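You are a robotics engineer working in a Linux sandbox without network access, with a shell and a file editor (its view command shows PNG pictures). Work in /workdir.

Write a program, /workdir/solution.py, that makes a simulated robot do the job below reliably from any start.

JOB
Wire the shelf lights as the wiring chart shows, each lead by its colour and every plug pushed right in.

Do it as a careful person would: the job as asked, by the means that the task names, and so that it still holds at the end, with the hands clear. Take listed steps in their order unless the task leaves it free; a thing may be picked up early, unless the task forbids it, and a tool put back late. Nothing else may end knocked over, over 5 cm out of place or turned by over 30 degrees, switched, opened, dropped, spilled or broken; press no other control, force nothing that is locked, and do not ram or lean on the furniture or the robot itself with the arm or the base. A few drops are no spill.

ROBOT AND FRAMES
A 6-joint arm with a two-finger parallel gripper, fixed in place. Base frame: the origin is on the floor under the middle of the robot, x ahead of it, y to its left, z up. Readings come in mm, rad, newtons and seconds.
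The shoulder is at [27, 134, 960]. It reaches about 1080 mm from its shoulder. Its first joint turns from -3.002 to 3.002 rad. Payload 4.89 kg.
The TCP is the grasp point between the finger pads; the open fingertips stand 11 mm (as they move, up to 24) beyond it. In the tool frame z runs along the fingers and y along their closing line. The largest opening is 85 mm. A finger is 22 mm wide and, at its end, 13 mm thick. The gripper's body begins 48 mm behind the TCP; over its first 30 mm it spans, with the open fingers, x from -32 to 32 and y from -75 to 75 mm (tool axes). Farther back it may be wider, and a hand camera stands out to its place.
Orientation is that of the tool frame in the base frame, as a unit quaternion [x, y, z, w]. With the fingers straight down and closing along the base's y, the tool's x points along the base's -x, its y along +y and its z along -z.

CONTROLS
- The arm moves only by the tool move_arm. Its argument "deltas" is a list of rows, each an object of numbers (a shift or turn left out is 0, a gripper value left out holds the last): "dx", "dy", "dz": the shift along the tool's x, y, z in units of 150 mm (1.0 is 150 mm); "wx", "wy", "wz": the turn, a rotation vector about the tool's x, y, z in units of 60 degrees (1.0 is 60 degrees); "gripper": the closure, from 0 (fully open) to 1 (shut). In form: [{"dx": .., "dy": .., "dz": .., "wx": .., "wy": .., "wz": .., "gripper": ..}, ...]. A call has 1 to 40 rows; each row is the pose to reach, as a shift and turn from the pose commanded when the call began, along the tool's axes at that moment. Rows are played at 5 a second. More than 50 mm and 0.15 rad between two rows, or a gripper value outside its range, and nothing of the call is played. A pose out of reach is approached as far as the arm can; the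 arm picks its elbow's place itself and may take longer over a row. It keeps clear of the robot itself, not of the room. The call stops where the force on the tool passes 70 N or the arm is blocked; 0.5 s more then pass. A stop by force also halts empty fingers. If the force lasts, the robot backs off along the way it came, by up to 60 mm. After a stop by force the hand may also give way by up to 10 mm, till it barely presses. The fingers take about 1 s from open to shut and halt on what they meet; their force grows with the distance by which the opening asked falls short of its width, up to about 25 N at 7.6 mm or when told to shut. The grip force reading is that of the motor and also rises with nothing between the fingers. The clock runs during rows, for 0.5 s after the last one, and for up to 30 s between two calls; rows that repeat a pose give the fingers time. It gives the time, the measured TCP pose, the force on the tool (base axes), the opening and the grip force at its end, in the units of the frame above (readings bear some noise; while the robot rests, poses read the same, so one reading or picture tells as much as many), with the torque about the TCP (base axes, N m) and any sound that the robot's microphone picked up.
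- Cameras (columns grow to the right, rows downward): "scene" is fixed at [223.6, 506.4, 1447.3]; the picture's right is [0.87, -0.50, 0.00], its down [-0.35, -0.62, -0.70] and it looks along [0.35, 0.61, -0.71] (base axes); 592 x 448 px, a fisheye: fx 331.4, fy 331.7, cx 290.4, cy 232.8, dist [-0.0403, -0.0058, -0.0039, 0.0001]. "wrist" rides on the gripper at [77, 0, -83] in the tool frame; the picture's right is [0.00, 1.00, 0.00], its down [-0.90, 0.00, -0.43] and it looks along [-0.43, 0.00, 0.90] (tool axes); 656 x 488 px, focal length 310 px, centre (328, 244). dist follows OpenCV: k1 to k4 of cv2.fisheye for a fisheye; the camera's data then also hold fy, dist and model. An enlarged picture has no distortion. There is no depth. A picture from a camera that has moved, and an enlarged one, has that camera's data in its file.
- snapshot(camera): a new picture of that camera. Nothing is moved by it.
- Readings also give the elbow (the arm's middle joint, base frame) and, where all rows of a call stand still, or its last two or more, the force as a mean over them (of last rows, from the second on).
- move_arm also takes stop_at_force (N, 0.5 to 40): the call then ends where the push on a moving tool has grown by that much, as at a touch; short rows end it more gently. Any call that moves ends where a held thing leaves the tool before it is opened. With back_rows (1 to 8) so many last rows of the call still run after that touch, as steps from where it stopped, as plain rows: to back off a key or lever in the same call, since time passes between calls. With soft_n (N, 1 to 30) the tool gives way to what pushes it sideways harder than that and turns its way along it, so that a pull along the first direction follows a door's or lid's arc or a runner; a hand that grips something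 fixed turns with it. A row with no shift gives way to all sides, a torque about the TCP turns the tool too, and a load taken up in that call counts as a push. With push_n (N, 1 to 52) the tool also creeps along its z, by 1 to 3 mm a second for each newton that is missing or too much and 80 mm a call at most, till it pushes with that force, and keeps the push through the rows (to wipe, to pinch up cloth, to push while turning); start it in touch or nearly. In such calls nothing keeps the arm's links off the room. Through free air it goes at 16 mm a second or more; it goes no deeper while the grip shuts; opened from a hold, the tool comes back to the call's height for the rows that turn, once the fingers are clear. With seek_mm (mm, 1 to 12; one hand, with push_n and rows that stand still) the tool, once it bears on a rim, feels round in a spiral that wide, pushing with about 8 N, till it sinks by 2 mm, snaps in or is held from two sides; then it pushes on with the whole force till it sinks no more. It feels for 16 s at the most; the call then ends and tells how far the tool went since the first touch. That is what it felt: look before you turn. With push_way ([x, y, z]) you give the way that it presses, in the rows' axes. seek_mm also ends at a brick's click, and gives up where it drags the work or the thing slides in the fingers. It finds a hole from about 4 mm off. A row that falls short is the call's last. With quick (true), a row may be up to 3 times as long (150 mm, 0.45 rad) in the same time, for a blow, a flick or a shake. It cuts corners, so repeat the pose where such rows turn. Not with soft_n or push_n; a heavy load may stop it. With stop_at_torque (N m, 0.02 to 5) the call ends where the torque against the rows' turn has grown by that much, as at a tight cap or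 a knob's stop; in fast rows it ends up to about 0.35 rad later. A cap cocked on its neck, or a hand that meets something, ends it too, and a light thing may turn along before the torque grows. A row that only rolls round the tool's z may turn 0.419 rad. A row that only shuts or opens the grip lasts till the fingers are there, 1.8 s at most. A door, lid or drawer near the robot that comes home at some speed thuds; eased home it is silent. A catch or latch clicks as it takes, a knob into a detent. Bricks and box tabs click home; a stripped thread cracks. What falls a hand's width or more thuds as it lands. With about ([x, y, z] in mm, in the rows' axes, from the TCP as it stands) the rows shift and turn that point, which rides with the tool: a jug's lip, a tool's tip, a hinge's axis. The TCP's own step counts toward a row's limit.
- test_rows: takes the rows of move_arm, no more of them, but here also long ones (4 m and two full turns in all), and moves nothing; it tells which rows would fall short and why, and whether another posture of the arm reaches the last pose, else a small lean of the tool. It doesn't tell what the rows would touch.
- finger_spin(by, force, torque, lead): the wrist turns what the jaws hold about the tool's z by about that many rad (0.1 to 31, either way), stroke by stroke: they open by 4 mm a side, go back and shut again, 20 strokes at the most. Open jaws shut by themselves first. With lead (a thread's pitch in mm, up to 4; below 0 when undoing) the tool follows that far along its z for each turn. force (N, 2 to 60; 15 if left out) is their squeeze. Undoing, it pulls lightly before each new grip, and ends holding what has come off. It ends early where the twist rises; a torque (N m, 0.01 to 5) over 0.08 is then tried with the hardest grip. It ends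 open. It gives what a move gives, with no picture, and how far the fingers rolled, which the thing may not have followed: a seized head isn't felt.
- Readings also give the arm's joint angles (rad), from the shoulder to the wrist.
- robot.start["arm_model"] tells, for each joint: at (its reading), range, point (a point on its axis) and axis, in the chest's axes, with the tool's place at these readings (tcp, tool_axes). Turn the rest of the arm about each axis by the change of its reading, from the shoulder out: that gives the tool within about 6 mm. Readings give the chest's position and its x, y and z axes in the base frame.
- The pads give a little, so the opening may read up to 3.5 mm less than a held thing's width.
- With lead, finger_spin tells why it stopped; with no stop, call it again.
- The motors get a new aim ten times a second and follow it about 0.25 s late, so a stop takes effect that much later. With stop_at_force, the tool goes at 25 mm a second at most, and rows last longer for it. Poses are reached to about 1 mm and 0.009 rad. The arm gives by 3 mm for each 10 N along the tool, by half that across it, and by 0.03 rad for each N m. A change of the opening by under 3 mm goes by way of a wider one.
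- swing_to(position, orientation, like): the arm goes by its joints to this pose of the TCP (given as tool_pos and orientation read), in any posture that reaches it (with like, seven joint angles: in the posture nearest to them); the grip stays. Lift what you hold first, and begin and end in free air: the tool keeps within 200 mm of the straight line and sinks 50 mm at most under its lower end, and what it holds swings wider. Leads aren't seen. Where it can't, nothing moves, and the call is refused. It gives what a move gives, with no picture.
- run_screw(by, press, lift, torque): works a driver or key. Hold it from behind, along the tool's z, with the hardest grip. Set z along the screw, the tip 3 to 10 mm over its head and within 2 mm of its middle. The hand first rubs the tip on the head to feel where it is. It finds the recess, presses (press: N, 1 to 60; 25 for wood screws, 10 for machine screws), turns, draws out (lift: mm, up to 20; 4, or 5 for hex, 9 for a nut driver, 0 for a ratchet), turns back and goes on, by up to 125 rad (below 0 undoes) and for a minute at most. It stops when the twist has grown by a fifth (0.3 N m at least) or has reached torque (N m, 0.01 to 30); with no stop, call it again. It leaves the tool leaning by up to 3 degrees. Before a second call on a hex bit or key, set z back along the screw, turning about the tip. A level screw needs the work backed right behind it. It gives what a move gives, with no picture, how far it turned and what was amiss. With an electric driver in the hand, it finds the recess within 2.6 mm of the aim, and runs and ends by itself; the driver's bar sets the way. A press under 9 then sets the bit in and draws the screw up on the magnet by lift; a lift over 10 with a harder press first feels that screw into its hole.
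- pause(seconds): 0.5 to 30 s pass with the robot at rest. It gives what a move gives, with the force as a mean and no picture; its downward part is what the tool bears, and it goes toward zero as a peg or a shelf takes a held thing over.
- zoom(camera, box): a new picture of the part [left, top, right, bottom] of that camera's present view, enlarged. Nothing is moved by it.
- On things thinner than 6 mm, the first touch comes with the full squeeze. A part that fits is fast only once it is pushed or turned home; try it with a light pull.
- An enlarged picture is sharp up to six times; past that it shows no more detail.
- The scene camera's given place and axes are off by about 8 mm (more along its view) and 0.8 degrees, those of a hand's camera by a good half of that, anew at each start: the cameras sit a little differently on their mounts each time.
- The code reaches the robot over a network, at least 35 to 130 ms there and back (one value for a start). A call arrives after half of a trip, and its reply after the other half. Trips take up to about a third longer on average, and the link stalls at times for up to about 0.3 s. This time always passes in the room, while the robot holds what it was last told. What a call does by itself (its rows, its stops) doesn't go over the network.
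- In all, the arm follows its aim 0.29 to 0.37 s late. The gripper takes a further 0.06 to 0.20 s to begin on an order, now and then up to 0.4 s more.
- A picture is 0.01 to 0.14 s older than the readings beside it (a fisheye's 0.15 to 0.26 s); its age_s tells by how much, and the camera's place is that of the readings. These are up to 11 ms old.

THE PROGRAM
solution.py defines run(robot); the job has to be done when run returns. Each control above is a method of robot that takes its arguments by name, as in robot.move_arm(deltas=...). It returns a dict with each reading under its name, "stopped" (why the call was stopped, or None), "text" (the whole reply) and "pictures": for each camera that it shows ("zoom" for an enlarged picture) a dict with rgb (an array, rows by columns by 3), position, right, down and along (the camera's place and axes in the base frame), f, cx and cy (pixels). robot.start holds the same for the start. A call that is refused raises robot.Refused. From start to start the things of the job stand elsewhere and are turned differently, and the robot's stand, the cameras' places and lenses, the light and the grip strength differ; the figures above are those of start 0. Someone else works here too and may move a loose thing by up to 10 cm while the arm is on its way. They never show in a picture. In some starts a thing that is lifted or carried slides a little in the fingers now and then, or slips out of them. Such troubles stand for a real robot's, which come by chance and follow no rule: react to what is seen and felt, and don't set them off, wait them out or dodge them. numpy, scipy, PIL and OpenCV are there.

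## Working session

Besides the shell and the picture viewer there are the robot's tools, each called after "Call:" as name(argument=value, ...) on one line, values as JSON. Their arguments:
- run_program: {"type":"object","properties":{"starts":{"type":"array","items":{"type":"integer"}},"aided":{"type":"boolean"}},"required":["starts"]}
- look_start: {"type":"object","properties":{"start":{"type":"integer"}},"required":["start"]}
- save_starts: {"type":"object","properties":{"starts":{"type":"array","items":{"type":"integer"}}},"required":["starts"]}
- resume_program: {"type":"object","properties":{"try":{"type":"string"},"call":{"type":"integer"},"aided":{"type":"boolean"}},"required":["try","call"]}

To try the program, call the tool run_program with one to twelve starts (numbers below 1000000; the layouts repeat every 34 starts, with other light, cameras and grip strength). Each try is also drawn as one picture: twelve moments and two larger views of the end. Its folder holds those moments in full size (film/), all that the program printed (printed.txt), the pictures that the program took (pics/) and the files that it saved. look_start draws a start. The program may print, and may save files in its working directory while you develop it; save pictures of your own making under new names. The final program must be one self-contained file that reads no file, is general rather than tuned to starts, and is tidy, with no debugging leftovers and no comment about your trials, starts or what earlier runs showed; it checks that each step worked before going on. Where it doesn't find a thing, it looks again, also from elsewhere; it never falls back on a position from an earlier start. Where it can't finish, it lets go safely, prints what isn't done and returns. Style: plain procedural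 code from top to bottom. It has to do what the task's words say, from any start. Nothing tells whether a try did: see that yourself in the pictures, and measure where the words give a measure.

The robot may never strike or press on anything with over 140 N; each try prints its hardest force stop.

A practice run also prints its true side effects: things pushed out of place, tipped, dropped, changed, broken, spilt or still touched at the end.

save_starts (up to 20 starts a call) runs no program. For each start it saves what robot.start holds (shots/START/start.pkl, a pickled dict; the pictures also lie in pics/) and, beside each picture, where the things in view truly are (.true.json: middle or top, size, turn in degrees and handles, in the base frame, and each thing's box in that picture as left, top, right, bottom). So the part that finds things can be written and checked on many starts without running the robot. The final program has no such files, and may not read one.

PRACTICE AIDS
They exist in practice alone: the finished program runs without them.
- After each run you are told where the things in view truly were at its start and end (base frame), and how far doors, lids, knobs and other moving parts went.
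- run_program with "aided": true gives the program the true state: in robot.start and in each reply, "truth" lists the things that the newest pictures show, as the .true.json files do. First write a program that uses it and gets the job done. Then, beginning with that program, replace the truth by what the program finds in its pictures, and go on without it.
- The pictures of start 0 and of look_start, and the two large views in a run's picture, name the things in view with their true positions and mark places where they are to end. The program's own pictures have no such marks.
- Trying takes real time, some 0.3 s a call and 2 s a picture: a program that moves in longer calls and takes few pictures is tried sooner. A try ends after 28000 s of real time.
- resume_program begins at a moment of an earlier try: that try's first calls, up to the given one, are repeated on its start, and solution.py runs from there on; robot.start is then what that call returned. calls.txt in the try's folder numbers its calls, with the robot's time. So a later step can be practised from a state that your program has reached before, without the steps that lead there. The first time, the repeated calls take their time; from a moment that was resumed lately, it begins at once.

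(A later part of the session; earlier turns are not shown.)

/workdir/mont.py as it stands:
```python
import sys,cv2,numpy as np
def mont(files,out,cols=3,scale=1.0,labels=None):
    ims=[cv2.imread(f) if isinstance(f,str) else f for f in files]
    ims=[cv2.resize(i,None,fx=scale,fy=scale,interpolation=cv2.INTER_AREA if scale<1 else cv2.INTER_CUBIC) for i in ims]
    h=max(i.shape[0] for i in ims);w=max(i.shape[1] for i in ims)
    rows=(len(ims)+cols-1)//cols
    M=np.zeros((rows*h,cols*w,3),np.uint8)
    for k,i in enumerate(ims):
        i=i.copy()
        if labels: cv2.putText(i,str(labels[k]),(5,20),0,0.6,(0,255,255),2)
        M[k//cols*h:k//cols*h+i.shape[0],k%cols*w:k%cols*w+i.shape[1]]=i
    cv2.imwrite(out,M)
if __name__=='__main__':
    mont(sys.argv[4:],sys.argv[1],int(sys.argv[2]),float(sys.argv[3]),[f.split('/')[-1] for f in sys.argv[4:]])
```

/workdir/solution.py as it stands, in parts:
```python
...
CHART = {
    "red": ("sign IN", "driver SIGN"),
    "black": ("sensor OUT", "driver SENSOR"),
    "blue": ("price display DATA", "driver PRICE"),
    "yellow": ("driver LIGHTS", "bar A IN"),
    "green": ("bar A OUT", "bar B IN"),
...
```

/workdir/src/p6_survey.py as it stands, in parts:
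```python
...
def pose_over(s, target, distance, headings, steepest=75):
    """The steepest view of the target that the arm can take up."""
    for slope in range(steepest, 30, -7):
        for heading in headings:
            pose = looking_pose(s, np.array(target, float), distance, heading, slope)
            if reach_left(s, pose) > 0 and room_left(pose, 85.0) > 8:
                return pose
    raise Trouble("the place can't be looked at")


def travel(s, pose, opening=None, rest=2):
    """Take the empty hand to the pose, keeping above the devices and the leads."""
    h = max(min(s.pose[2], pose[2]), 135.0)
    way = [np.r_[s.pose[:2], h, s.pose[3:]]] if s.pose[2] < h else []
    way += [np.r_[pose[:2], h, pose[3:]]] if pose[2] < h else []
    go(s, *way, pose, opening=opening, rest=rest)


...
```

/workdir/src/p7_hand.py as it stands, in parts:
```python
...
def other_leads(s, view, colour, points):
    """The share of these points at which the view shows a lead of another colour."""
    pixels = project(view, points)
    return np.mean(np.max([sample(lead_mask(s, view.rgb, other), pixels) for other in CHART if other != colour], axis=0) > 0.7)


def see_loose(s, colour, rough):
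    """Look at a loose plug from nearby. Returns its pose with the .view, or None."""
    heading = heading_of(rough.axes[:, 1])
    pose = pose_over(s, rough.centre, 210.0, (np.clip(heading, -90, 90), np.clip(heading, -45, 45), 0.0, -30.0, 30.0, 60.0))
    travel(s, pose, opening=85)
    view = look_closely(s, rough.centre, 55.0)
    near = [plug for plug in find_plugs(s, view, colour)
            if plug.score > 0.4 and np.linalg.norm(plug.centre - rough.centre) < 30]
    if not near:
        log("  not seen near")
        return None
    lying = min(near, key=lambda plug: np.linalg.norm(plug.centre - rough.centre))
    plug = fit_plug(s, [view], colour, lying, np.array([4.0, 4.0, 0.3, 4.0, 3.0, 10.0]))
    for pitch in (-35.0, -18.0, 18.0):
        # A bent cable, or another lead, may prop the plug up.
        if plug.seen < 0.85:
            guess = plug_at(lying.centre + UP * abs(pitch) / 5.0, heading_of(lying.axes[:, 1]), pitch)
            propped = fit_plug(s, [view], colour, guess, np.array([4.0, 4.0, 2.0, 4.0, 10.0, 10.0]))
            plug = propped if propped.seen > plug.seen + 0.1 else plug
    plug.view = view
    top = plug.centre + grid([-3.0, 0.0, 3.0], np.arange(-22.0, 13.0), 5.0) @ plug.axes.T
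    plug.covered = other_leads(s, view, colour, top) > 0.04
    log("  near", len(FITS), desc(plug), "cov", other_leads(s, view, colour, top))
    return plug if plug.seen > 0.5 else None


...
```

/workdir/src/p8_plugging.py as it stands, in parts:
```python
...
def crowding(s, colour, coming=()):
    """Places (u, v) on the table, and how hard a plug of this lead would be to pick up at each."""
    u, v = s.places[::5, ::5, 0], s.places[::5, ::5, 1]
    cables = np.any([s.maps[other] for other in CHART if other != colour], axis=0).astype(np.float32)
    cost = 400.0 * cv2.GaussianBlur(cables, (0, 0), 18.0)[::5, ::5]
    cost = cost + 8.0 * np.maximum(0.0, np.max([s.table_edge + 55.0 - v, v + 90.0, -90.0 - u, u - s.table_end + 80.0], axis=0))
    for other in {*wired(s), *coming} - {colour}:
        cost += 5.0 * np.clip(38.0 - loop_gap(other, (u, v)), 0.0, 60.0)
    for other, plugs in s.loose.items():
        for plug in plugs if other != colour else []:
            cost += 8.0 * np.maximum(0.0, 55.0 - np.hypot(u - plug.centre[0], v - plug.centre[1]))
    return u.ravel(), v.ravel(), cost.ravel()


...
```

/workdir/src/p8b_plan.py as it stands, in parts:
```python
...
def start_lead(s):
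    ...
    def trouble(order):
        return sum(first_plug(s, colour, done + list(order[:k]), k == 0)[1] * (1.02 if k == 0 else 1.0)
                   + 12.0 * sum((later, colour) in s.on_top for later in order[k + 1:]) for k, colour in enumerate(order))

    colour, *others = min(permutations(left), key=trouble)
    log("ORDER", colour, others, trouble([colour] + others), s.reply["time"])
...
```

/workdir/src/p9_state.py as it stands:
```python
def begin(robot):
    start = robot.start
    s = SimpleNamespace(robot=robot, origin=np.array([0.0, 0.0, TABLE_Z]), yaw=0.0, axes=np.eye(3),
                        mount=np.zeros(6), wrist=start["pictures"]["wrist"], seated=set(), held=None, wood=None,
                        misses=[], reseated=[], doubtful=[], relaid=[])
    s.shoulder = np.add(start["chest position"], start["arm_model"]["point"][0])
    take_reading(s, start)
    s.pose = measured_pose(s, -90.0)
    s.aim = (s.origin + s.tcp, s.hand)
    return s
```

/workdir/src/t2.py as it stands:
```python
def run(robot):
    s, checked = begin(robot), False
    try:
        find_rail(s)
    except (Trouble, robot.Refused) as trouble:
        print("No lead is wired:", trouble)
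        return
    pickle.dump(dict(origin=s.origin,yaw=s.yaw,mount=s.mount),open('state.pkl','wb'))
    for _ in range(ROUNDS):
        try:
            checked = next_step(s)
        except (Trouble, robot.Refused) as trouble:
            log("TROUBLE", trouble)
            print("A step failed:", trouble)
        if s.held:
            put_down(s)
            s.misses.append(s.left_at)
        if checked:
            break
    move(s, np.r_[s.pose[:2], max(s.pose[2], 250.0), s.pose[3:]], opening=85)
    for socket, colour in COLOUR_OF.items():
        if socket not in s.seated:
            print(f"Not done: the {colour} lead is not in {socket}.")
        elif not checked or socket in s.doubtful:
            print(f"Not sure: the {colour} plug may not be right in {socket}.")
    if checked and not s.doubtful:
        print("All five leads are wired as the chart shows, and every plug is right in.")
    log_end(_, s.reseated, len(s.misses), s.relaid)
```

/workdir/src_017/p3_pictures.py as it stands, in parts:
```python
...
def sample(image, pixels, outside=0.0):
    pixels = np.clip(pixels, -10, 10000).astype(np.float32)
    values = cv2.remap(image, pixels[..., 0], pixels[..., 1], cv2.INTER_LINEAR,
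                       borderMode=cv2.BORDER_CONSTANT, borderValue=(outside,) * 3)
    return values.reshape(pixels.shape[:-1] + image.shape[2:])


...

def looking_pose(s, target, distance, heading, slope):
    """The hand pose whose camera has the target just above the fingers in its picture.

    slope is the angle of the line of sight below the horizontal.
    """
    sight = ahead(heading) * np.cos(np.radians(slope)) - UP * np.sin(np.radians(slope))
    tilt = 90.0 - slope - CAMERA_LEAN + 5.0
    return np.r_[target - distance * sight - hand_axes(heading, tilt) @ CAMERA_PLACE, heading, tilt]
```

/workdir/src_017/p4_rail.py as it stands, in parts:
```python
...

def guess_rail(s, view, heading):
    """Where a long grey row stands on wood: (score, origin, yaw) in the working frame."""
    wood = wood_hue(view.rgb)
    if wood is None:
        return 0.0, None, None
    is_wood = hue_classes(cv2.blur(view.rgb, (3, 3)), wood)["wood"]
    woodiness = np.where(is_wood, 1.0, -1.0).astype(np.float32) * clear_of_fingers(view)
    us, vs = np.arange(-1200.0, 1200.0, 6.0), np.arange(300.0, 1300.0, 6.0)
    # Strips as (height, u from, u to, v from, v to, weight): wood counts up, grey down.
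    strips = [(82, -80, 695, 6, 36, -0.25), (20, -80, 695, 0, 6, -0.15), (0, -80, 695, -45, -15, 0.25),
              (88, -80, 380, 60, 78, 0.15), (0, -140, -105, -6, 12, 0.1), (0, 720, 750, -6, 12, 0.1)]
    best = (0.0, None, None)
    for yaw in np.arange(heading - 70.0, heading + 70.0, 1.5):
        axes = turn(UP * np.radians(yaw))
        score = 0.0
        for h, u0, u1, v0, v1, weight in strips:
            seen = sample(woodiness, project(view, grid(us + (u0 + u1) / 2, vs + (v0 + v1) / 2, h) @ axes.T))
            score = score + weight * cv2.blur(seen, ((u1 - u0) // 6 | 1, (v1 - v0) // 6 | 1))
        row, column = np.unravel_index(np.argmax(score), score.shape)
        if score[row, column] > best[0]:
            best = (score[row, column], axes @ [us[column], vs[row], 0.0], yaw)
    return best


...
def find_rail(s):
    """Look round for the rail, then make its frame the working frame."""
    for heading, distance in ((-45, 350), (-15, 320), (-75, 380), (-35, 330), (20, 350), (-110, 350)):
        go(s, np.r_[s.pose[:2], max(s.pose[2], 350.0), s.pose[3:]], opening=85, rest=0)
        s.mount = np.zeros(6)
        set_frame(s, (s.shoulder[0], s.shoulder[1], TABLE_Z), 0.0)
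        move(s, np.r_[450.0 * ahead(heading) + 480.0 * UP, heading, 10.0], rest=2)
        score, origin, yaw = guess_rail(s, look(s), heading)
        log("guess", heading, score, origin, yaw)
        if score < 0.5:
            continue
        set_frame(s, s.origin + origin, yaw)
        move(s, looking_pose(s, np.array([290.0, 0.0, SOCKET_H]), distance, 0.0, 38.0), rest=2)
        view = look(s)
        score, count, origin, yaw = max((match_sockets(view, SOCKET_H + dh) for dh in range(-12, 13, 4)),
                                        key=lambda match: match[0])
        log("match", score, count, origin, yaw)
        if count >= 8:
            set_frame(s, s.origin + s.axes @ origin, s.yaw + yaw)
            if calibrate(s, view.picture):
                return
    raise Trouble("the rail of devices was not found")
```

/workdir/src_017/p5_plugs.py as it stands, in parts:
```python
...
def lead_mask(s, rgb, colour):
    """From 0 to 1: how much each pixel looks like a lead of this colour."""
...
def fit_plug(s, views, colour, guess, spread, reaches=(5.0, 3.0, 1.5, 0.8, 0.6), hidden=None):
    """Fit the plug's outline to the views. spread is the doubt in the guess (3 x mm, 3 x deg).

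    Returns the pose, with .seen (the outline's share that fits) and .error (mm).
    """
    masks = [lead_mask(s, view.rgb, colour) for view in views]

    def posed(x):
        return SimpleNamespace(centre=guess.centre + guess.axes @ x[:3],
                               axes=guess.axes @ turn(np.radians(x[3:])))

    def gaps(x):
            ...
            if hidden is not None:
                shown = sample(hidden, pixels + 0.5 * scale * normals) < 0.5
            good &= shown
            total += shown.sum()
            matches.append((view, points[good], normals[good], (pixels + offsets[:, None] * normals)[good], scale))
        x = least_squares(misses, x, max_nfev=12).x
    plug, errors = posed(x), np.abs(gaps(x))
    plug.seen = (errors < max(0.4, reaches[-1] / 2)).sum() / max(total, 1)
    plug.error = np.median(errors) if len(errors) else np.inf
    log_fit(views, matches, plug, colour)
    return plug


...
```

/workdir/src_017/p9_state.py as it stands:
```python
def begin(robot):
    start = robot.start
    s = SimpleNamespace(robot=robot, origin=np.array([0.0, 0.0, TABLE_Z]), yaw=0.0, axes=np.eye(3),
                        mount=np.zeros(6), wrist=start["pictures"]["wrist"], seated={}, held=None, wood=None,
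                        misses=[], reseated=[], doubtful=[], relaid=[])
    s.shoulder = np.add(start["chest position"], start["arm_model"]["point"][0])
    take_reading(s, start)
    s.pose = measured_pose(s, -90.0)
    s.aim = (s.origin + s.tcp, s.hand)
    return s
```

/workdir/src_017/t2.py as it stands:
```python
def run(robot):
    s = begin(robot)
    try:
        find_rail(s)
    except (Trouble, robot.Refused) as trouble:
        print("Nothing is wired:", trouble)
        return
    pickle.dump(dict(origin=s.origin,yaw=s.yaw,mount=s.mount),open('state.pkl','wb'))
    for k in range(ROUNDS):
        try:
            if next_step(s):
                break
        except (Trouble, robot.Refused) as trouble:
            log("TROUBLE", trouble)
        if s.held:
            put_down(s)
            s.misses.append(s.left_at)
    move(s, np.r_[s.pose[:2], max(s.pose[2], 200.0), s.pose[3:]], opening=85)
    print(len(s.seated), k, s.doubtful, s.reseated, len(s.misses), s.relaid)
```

```bash
cd /workdir && cat lg.sh mm.py hs.py; ls runs | tail -15; for r in runs/018*; do echo == $r; grep -hE "SURPRISE|TROUBLE|REROUTE|PINCH|REPUSH|MISS|STAGE|carried False" $r/log.txt $r/*/log.txt 2>/dev/null | cut -c1-170; done
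```

```text
grep -E "^(ORDER|FIRST|STAGE|SECOND|REROUTE|REPUSH|TROUBLE|LOST|calibr|guess|match)|MISS|stopped|put down|hoist|drag|carried False|not seen" runs/$1/log.txt | sed -e 's/  */ /g' | cut -c1-${2:-130}
import sys,glob
from mont import mont
# usage: mm.py run a b [cols scale]
r=sys.argv[1]; a=int(sys.argv[2]); b=int(sys.argv[3])
cols=int(sys.argv[4]) if len(sys.argv)>4 else 3; sc=float(sys.argv[5]) if len(sys.argv)>5 else 0.7
fs=[f for f in sorted(glob.glob(f'runs/{r}/map*.jpg')) if a<=int(f[-6:-4])<=b]
mont(fs,'v/a.jpg',cols,sc,[f[-6:-4] for f in fs])
import glob,re,sys
import numpy as np
for f in sorted(glob.glob(f'runs/{sys.argv[1]}_*/log.txt')):
    L=open(f).read().split('\n'); col=None
    for i,l in enumerate(L):
        m=re.match(r'(FIRST|REROUTE|STAGE) (\w+)',l)
        if m: col=m.group(2); head=l
        if l.startswith('  hoist'):
            nxt=next((x for x in L[i:] if x.startswith('  loose '+col)),'')
            sock=next((x for x in L[i:] if x.startswith('SECOND')),'')
            print(f.split('/')[1],col,re.sub(r'np.float64|  +','',l)[:60],'->',nxt[8+len(col):][:60])
sh=[]
for f in sorted(glob.glob(f'runs/{sys.argv[1]}_*/log.txt')):
    for l in open(f):
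        if l.startswith('  held'):
            v=np.array(re.search(r'shift \[(.*?)\]',l).group(1).split(),float); sh.append(v)
            if np.abs(v).max()>1.5: print(f.split('/')[1],l.strip()[:170])
print(len(sh),np.abs(sh).mean(0))
017_start26
017_start39
017_start51
018_start61
018_start62
018_start63
018_start65
018_start66
018_start67
018_start68
018_start69
018_start72
018_start74
018_start79
018_start80
== runs/018_start61
  MISS
  MISS
PINCH black [ 589.12 -199.35    8.3 ] (np.float64(21.09758206795905), np.float64(0.0))
== runs/018_start62
== runs/018_start63
STAGE yellow [240.25 -56.63   8.3 ]
== runs/018_start65
== runs/018_start66
== runs/018_start67
PINCH yellow [ 102.27 -207.83    8.3 ] (np.float64(1.991868928992163), np.float64(0.0))
STAGE red [349.43 -52.41   8.3 ]
  MISS
== runs/018_start68
== runs/018_start69
STAGE green [342.78 -48.7    8.3 ]
  MISS
== runs/018_start72
STAGE red [206.71 -56.4    8.3 ]
== runs/018_start74
STAGE yellow [ 63.62 -68.19   8.3 ]
== runs/018_start79
STAGE red [204.59 -71.02   8.3 ]
PINCH red [ 244.24 -214.94    8.3 ] (np.float64(22.684028269149987), np.float64(0.0))
== runs/018_start80
```

```bash
cd /workdir && python hs.py 018 | tail -12; sh lg.sh 018_start61 | tail -40; ls runs/018_start61 | head -80 | tr '\n' ' '
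```

```text
018_start80 yellow hoist ((235.0), (-125.0)) bar A IN bent -1 -1 [85, 1] ->  [([264.0, -134.0], 70, 0.88)]
018_start80 red hoist ((235.0), (-150.0)) sign IN bent 1 1 [0, 80] ->  [([187.0, -177.0], -50, 0.93)]
018_start80 blue hoist ((165.0), (-190.0)) driver PRICE bent -1 -1 [80, 1] ->  [([156.0, -192.0], 70, 0.9)]
018_start80 black hoist ((100.0), (-185.0)) driver SENSOR bent -1 -1 [83, 1] ->  [([114.0, -189.0], 60, 0.94)]
018_start62 held 27 c=[ 154.91 -111.52   62.72] hd=0.1 pitch=-15.0 roll=-0.0 seen=1.00 err=0.02 sc=-1.00 shift [-0.37  1.   -2.24] w 18.10
018_start66 held 24 c=[ 280.42 -110.08   64.32] hd=0.1 pitch=-27.6 roll=-0.1 seen=1.00 err=0.02 sc=-1.00 shift [-0.71  1.65  1.52] w 14.60
018_start67 held 16 c=[ 279.86 -110.5    62.66] hd=0.2 pitch=-29.7 roll=0.1 seen=1.00 err=0.02 sc=-1.00 shift [-0.03  1.96  1.05] w 15.10
018_start68 held 6 c=[ 423.31 -111.39   63.2 ] hd=-0.4 pitch=-20.5 roll=0.2 seen=1.00 err=0.06 sc=-1.00 shift [0.37 2.96 0.07] w 15.00
018_start74 held 23 c=[ 422.02 -110.94   66.81] hd=0.2 pitch=-21.7 roll=-0.1 seen=0.41 err=0.05 sc=-1.00 shift [0.68 1.79 2.42] w 14.70
018_start74 held 24 c=[ 422.01 -110.92   66.79] hd=0.2 pitch=-21.7 roll=-0.1 seen=0.41 err=0.06 sc=-1.00 shift [0.67 1.82 2.4 ] w 14.70
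018_start74 held 33 c=[  67.78 -112.03   64.42] hd=-0.1 pitch=-28.7 roll=0.1 seen=1.00 err=0.03 sc=-1.00 shift [0.86 2.15 0.77] w 15.20
124 [0.46790323 0.44870968 0.44080645]
guess -45 0.94 [ 77.4 652.75 0. ] -1.00
match 6.00 10 [-3.99 1.38 0. ] 0.50
calibrated 51 0.17 [134.87 647.43 739.69] -0.04 [-0.26 -2.08 1.01 0. -0. -0. ]
ORDER yellow ['blue', 'black', 'green', 'red'] 11.01 48.70
FIRST yellow [ 148.49 -139.86 8.3 ]
 hoist (np.float64(485.0), np.float64(-185.0)) driver LIGHTS bent 1 1 [1, 85]
SECOND yellow [ 477.46 -184.6 8.3 ] bar A IN 138.40
ORDER green ['red', 'blue', 'black'] 3.00 185.60
FIRST green [ 324.46 -152.03 8.3 ]
 hoist (np.float64(645.0), np.float64(-185.0)) bar A OUT bent 1 1 [0, 80]
SECOND green [ 628.16 -197.36 8.3 ] bar B IN 266.40
ORDER red ['black', 'blue'] 3.01 312.00
FIRST red [205.18 -53.92 8.3 ]
 hoist (np.float64(5.0), np.float64(-145.0)) driver SIGN bent -1 -1 [80, 1]
SECOND red [ 38.96 -152.3 8.3 ] sign IN 398.40
ORDER black ['blue'] 3.04 443.80
FIRST black [675.09 -85.94 8.3 ]
 MISS
ORDER blue ['black'] 8.05 457.90
FIRST blue [-78.42 -92.6 8.3 ]
 hoist (np.float64(315.0), np.float64(-185.0)) price display DATA bent 1 1 [0, 80]
SECOND blue [ 312.65 -187.31 8.3 ] driver PRICE 545.10
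ORDER black [] 6.13 589.80
FIRST black [674.82 -86.31 8.3 ]
 MISS
ORDER black [] 0.03 666.60
FIRST black [ 426.17 -189.76 8.3 ]
 hoist (np.float64(235.0), np.float64(-195.0)) sensor OUT bent 1 1 [3, 81]
SECOND black [ 206.21 -186.1 8.3 ] driver SENSOR 749.00
calls.txt film film.png fit001.jpg fit002.jpg fit003.jpg fit004.jpg fit005.jpg fit006.jpg fit007.jpg fit008.jpg fit009.jpg fit010.jpg fit011.jpg fit012.jpg fit013.jpg fit014.jpg fit015.jpg fit016.jpg fit017.jpg fit018.jpg fit019.jpg fit020.jpg fit021.jpg fit022.jpg fit023.jpg fit024.jpg fit025.jpg fit026.jpg fit027.jpg fit028.jpg fit029.jpg fit030.jpg fit031.jpg fit032.jpg fit033.jpg fit034.jpg fit035.jpg fit036.jpg fit037.jpg fit038.jpg fit039.jpg fit040.jpg fit041.jpg fit042.jpg fit043.jpg fit044.jpg fit045.jpg log.txt map01.jpg map02.jpg map03.jpg map04.jpg map05.jpg map06.jpg map07.jpg map08.jpg map09.jpg map10.jpg map11.jpg map12.jpg map13.jpg map14.jpg pics printed.txt solution.py state.pkl 
```

View /workdir/start0/pics/000_scene.png

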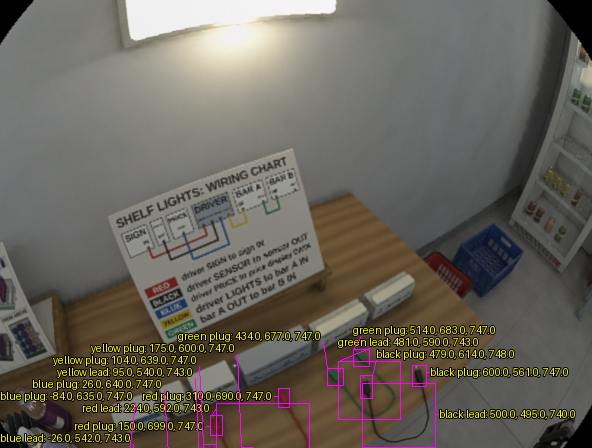

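```bash
cd /workdir && rm -rf src_018 && cp -r src src_018 && cat > final.py <<'EOF'
import glob, re
parts = ["src/p1_head.py"] + sorted(glob.glob("src/p[2-9]*.py")) + ["src/t2.py"]
texts = []
for p in parts:
    lines = [l for l in open(p).read().split("\n")
             if not re.match(r"\s*(log|log_fit|log_map|log_end|pickle\.dump)\(", l)]
    texts.append("\n".join(lines).strip("\n"))
open("solution.py", "w").write("\n\n\n".join(texts) + "\n")
EOF
python - <<'EOF'
p='src/p9_state.py'
t=open(p).read()
t=t.replace('def begin(robot):\n','# ---------------------------------------------------------------- the job\n\ndef begin(robot):\n    """The state that all steps share."""\n')
open(p,'w').write(t.lstrip('\n'))
EOF
python final.py && python -m py_compile solution.py && wc -l solution.py && (python -m pyflakes solution.py || true); grep -nE "log\b|log\(|pickle|open\(|imwrite|truth|FITS|MAPS|print\(" solution.py; awk 'length>120 {print FILENAME":"FNR": "length}' solution.py
```

```text
1232 solution.py
59:# Hues as log(red / green) and log(blue / green), counted from the table's wood.
267:    logs = np.log(rgb.astype(np.float32) + 6.0)
268:    return logs[..., [0, 2]] - logs[..., [1]], np.log(rgb.astype(np.float32).mean(-1) + 6.0)
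324:    grey = np.log(view.rgb.astype(np.float32).mean(-1) + 10.0)
1213:        print("No lead is wired:", trouble)
1219:            print("A step failed:", trouble)
1228:            print(f"Not done: the {colour} lead is not in {socket}.")
1230:            print(f"Not sure: the {colour} plug may not be right in {socket}.")
1232:        print("All five leads are wired as the chart shows, and every plug is right in.")
solution.py:793: 127
solution.py:799: 124
solution.py:925: 127
solution.py:1132: 122
python3.13: No module named pyflakes
```

```bash
cd /workdir && python - <<'EOF'
import ast, collections
src=open('solution.py').read()
tree=ast.parse(src)
top=[n.name for n in tree.body if isinstance(n,(ast.FunctionDef,ast.ClassDef))]
for n in tree.body:
    if isinstance(n,ast.Assign):
        for t in n.targets:
            top+= [x.id for x in ast.walk(t) if isinstance(x,ast.Name)]
    if isinstance(n,(ast.Import,ast.ImportFrom)):
        top+=[a.asname or a.name for a in n.names]
loads=collections.Counter(x.id for x in ast.walk(tree) if isinstance(x,ast.Name) and isinstance(x.ctx,ast.Load))
print('unused top',[t for t in top if not loads[t]])
for f in tree.body:
    if isinstance(f,ast.FunctionDef):
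        st={x.id for x in ast.walk(f) if isinstance(x,ast.Name) and isinstance(x.ctx,ast.Store)}|{a.arg for x in ast.walk(f) if isinstance(x,ast.arguments) for a in x.args}
        ld={x.id for x in ast.walk(f) if isinstance(x,ast.Name) and isinstance(x.ctx,ast.Load)}
        if st-ld-{'_'}: print(f.name,'unused',st-ld-{'_'})
        import builtins
        und=ld-st-set(top)-set(dir(builtins))-{x.name for x in ast.walk(f) if isinstance(x,(ast.FunctionDef,ast.ExceptHandler))}-{'options','poses','places'}
        if und: print(f.name,'undefined',und)
sa=collections.Counter(x.attr for x in ast.walk(tree) if isinstance(x,ast.Attribute) and isinstance(x.ctx,ast.Store))
la=collections.Counter(x.attr for x in ast.walk(tree) if isinstance(x,ast.Attribute) and isinstance(x.ctx,ast.Load))
print('attrs stored never read',[a for a in sa if not la[a]])
EOF
```

```text
unused top ['run']
move undefined {'step', 'rest', 'opening'}
looking_pose unused {'s'}
guess_rail unused {'s'}
attrs stored never read ['error']
```

```bash
cd /workdir && python - <<'EOF'
import re
def sub(p,a,b,n=1):
    t=open(p).read(); assert t.count(a)>=1,(p,a); 
    if n: assert t.count(a)==n,(p,a,t.count(a))
    open(p,'w').write(t.replace(a,b))
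sub('src/p3_pictures.py','def looking_pose(s, target','def looking_pose(target')
sub('src/p4_rail.py','looking_pose(s, ','looking_pose(',2)
sub('src/p6_survey.py','looking_pose(s, ','looking_pose(')
sub('src/p4_rail.py','def guess_rail(s, view','def guess_rail(view')
sub('src/p4_rail.py','guess_rail(s, look','guess_rail(look')
sub('src/p5_plugs.py',"    plug.error = np.median(errors) if len(errors) else np.inf\n","")
sub('src/p5_plugs.py',"Returns the pose, with .seen (the outline's share that fits) and .error (mm).","Returns the pose, with .seen: the share of the outline that fits.")
sub('src/p7_hand.py',"""    return np.mean(np.max([sample(lead_mask(s, view.rgb, other), pixels) for other in CHART if other != colour], axis=0) > 0.7)
""","""    seen = [sample(lead_mask(s, view.rgb, other), pixels) for other in CHART if other != colour]
    return np.mean(np.max(seen, axis=0) > 0.7)
""")
sub('src/p7_hand.py',"""    pose = pose_over(s, rough.centre, 210.0, (np.clip(heading, -90, 90), np.clip(heading, -45, 45), 0.0, -30.0, 30.0, 60.0))
    travel(s, pose, opening=85)
""","""    headings = (np.clip(heading, -90, 90), np.clip(heading, -45, 45), 0.0, -30.0, 30.0, 60.0)
    travel(s, pose_over(s, rough.centre, 210.0, headings), opening=85)
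""")
sub('src/p8_plugging.py',"""    cost = cost + 8.0 * np.maximum(0.0, np.max([s.table_edge + 55.0 - v, v + 90.0, -90.0 - u, u - s.table_end + 80.0], axis=0))
""","""    outside = np.max([s.table_edge + 55.0 - v, v + 90.0, -90.0 - u, u - s.table_end + 80.0], axis=0)
    cost = cost + 8.0 * np.maximum(0.0, outside)
""")
sub('src/p8b_plan.py',"""                   + 12.0 * sum((later, colour) in s.on_top for later in order[k + 1:]) for k, colour in enumerate(order))
""","""                   + 12.0 * sum((later, colour) in s.on_top for later in order[k + 1:])
                   for k, colour in enumerate(order))
""")
sub('src/t2.py',"""def run(robot):
    s, checked = begin(robot), False
    try:
        find_rail(s)
    except (Trouble, robot.Refused) as trouble:
""","""def run(robot):
    \"\"\"Find the rail, then look and act by turns till every plug is in and checked.\"\"\"
    s, checked = begin(robot), False
    failures = (Trouble, robot.Refused, ValueError, cv2.error)
    try:
        find_rail(s)
    except failures as trouble:
""")
sub('src/t2.py',"except (Trouble, robot.Refused) as trouble:","except failures as trouble:")
EOF
python final.py && python -m py_compile solution.py && awk 'length>120 {print FILENAME":"FNR": "length}' solution.py; grep -n "looking_pose\|guess_rail\|\.error" solution.py; tail -52 solution.py; sed -n 70,90p solution.py
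```

```text
286:def looking_pose(target, distance, heading, slope):
298:def guess_rail(view, heading):
409:            pose = looking_pose(np.array([u, 0.0, SOCKET_H]), distance + 15 * attempt, heading, slope)
426:        score, origin, yaw = guess_rail(look(s), heading)
430:        move(s, looking_pose(np.array([290.0, 0.0, SOCKET_H]), distance, 0.0, 38.0), rest=2)
603:            pose = looking_pose(np.array(target, float), distance, heading, slope)
1213:    failures = (Trouble, robot.Refused, ValueError, cv2.error)
    begun = [colour for socket, colour in COLOUR_OF.items() if socket in s.seated and colour not in wired(s)]
    if begun:
        finish_lead(s, begun[0])
    elif len(wired(s)) < len(CHART):
        start_lead(s)
    else:
        return check_plugs(s)
    return False


# ---------------------------------------------------------------- the job

def begin(robot):
    """The state that all steps share."""
    start = robot.start
    s = SimpleNamespace(robot=robot, origin=np.array([0.0, 0.0, TABLE_Z]), yaw=0.0, axes=np.eye(3),
                        mount=np.zeros(6), wrist=start["pictures"]["wrist"], seated=set(), held=None, wood=None,
                        misses=[], reseated=[], doubtful=[], relaid=[])
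    s.shoulder = np.add(start["chest position"], start["arm_model"]["point"][0])
    take_reading(s, start)
    s.pose = measured_pose(s, -90.0)
    s.aim = (s.origin + s.tcp, s.hand)
    return s


def run(robot):
    """Find the rail, then look and act by turns till every plug is in and checked."""
    s, checked = begin(robot), False
    failures = (Trouble, robot.Refused, ValueError, cv2.error)
    try:
        find_rail(s)
    except failures as trouble:
        print("No lead is wired:", trouble)
        return
    for _ in range(ROUNDS):
        try:
            checked = next_step(s)
        except failures as trouble:
            print("A step failed:", trouble)
        if s.held:
            put_down(s)
            s.misses.append(s.left_at)
        if checked:
            break
    move(s, np.r_[s.pose[:2], max(s.pose[2], 250.0), s.pose[3:]], opening=85)
    for socket, colour in COLOUR_OF.items():
        if socket not in s.seated:
            print(f"Not done: the {colour} lead is not in {socket}.")
        elif not checked or socket in s.doubtful:
            print(f"Not sure: the {colour} plug may not be right in {socket}.")
    if checked and not s.doubtful:
        print("All five leads are wired as the chart shows, and every plug is right in.")
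CAMERA_PLACE = np.array([77.0, 0.0, -83.0])
CAMERA_LEAN = 25.5
FINGERTIP = 24.0         # beyond the TCP, with the fingers nearly shut
ARM_SPAN = 806.0         # upper arm and forearm, a little short of straight
ROUNDS = 36              # of looking and acting, before the job is given up


class Trouble(Exception):
    """A step did not work out."""


# ---------------------------------------------------------------- moving the arm

def turn(vector):
    return Rotation.from_rotvec(vector).as_matrix()


def ahead(heading):
    a = np.radians(heading)
    return np.array([-np.sin(a), np.cos(a), 0.0])
```

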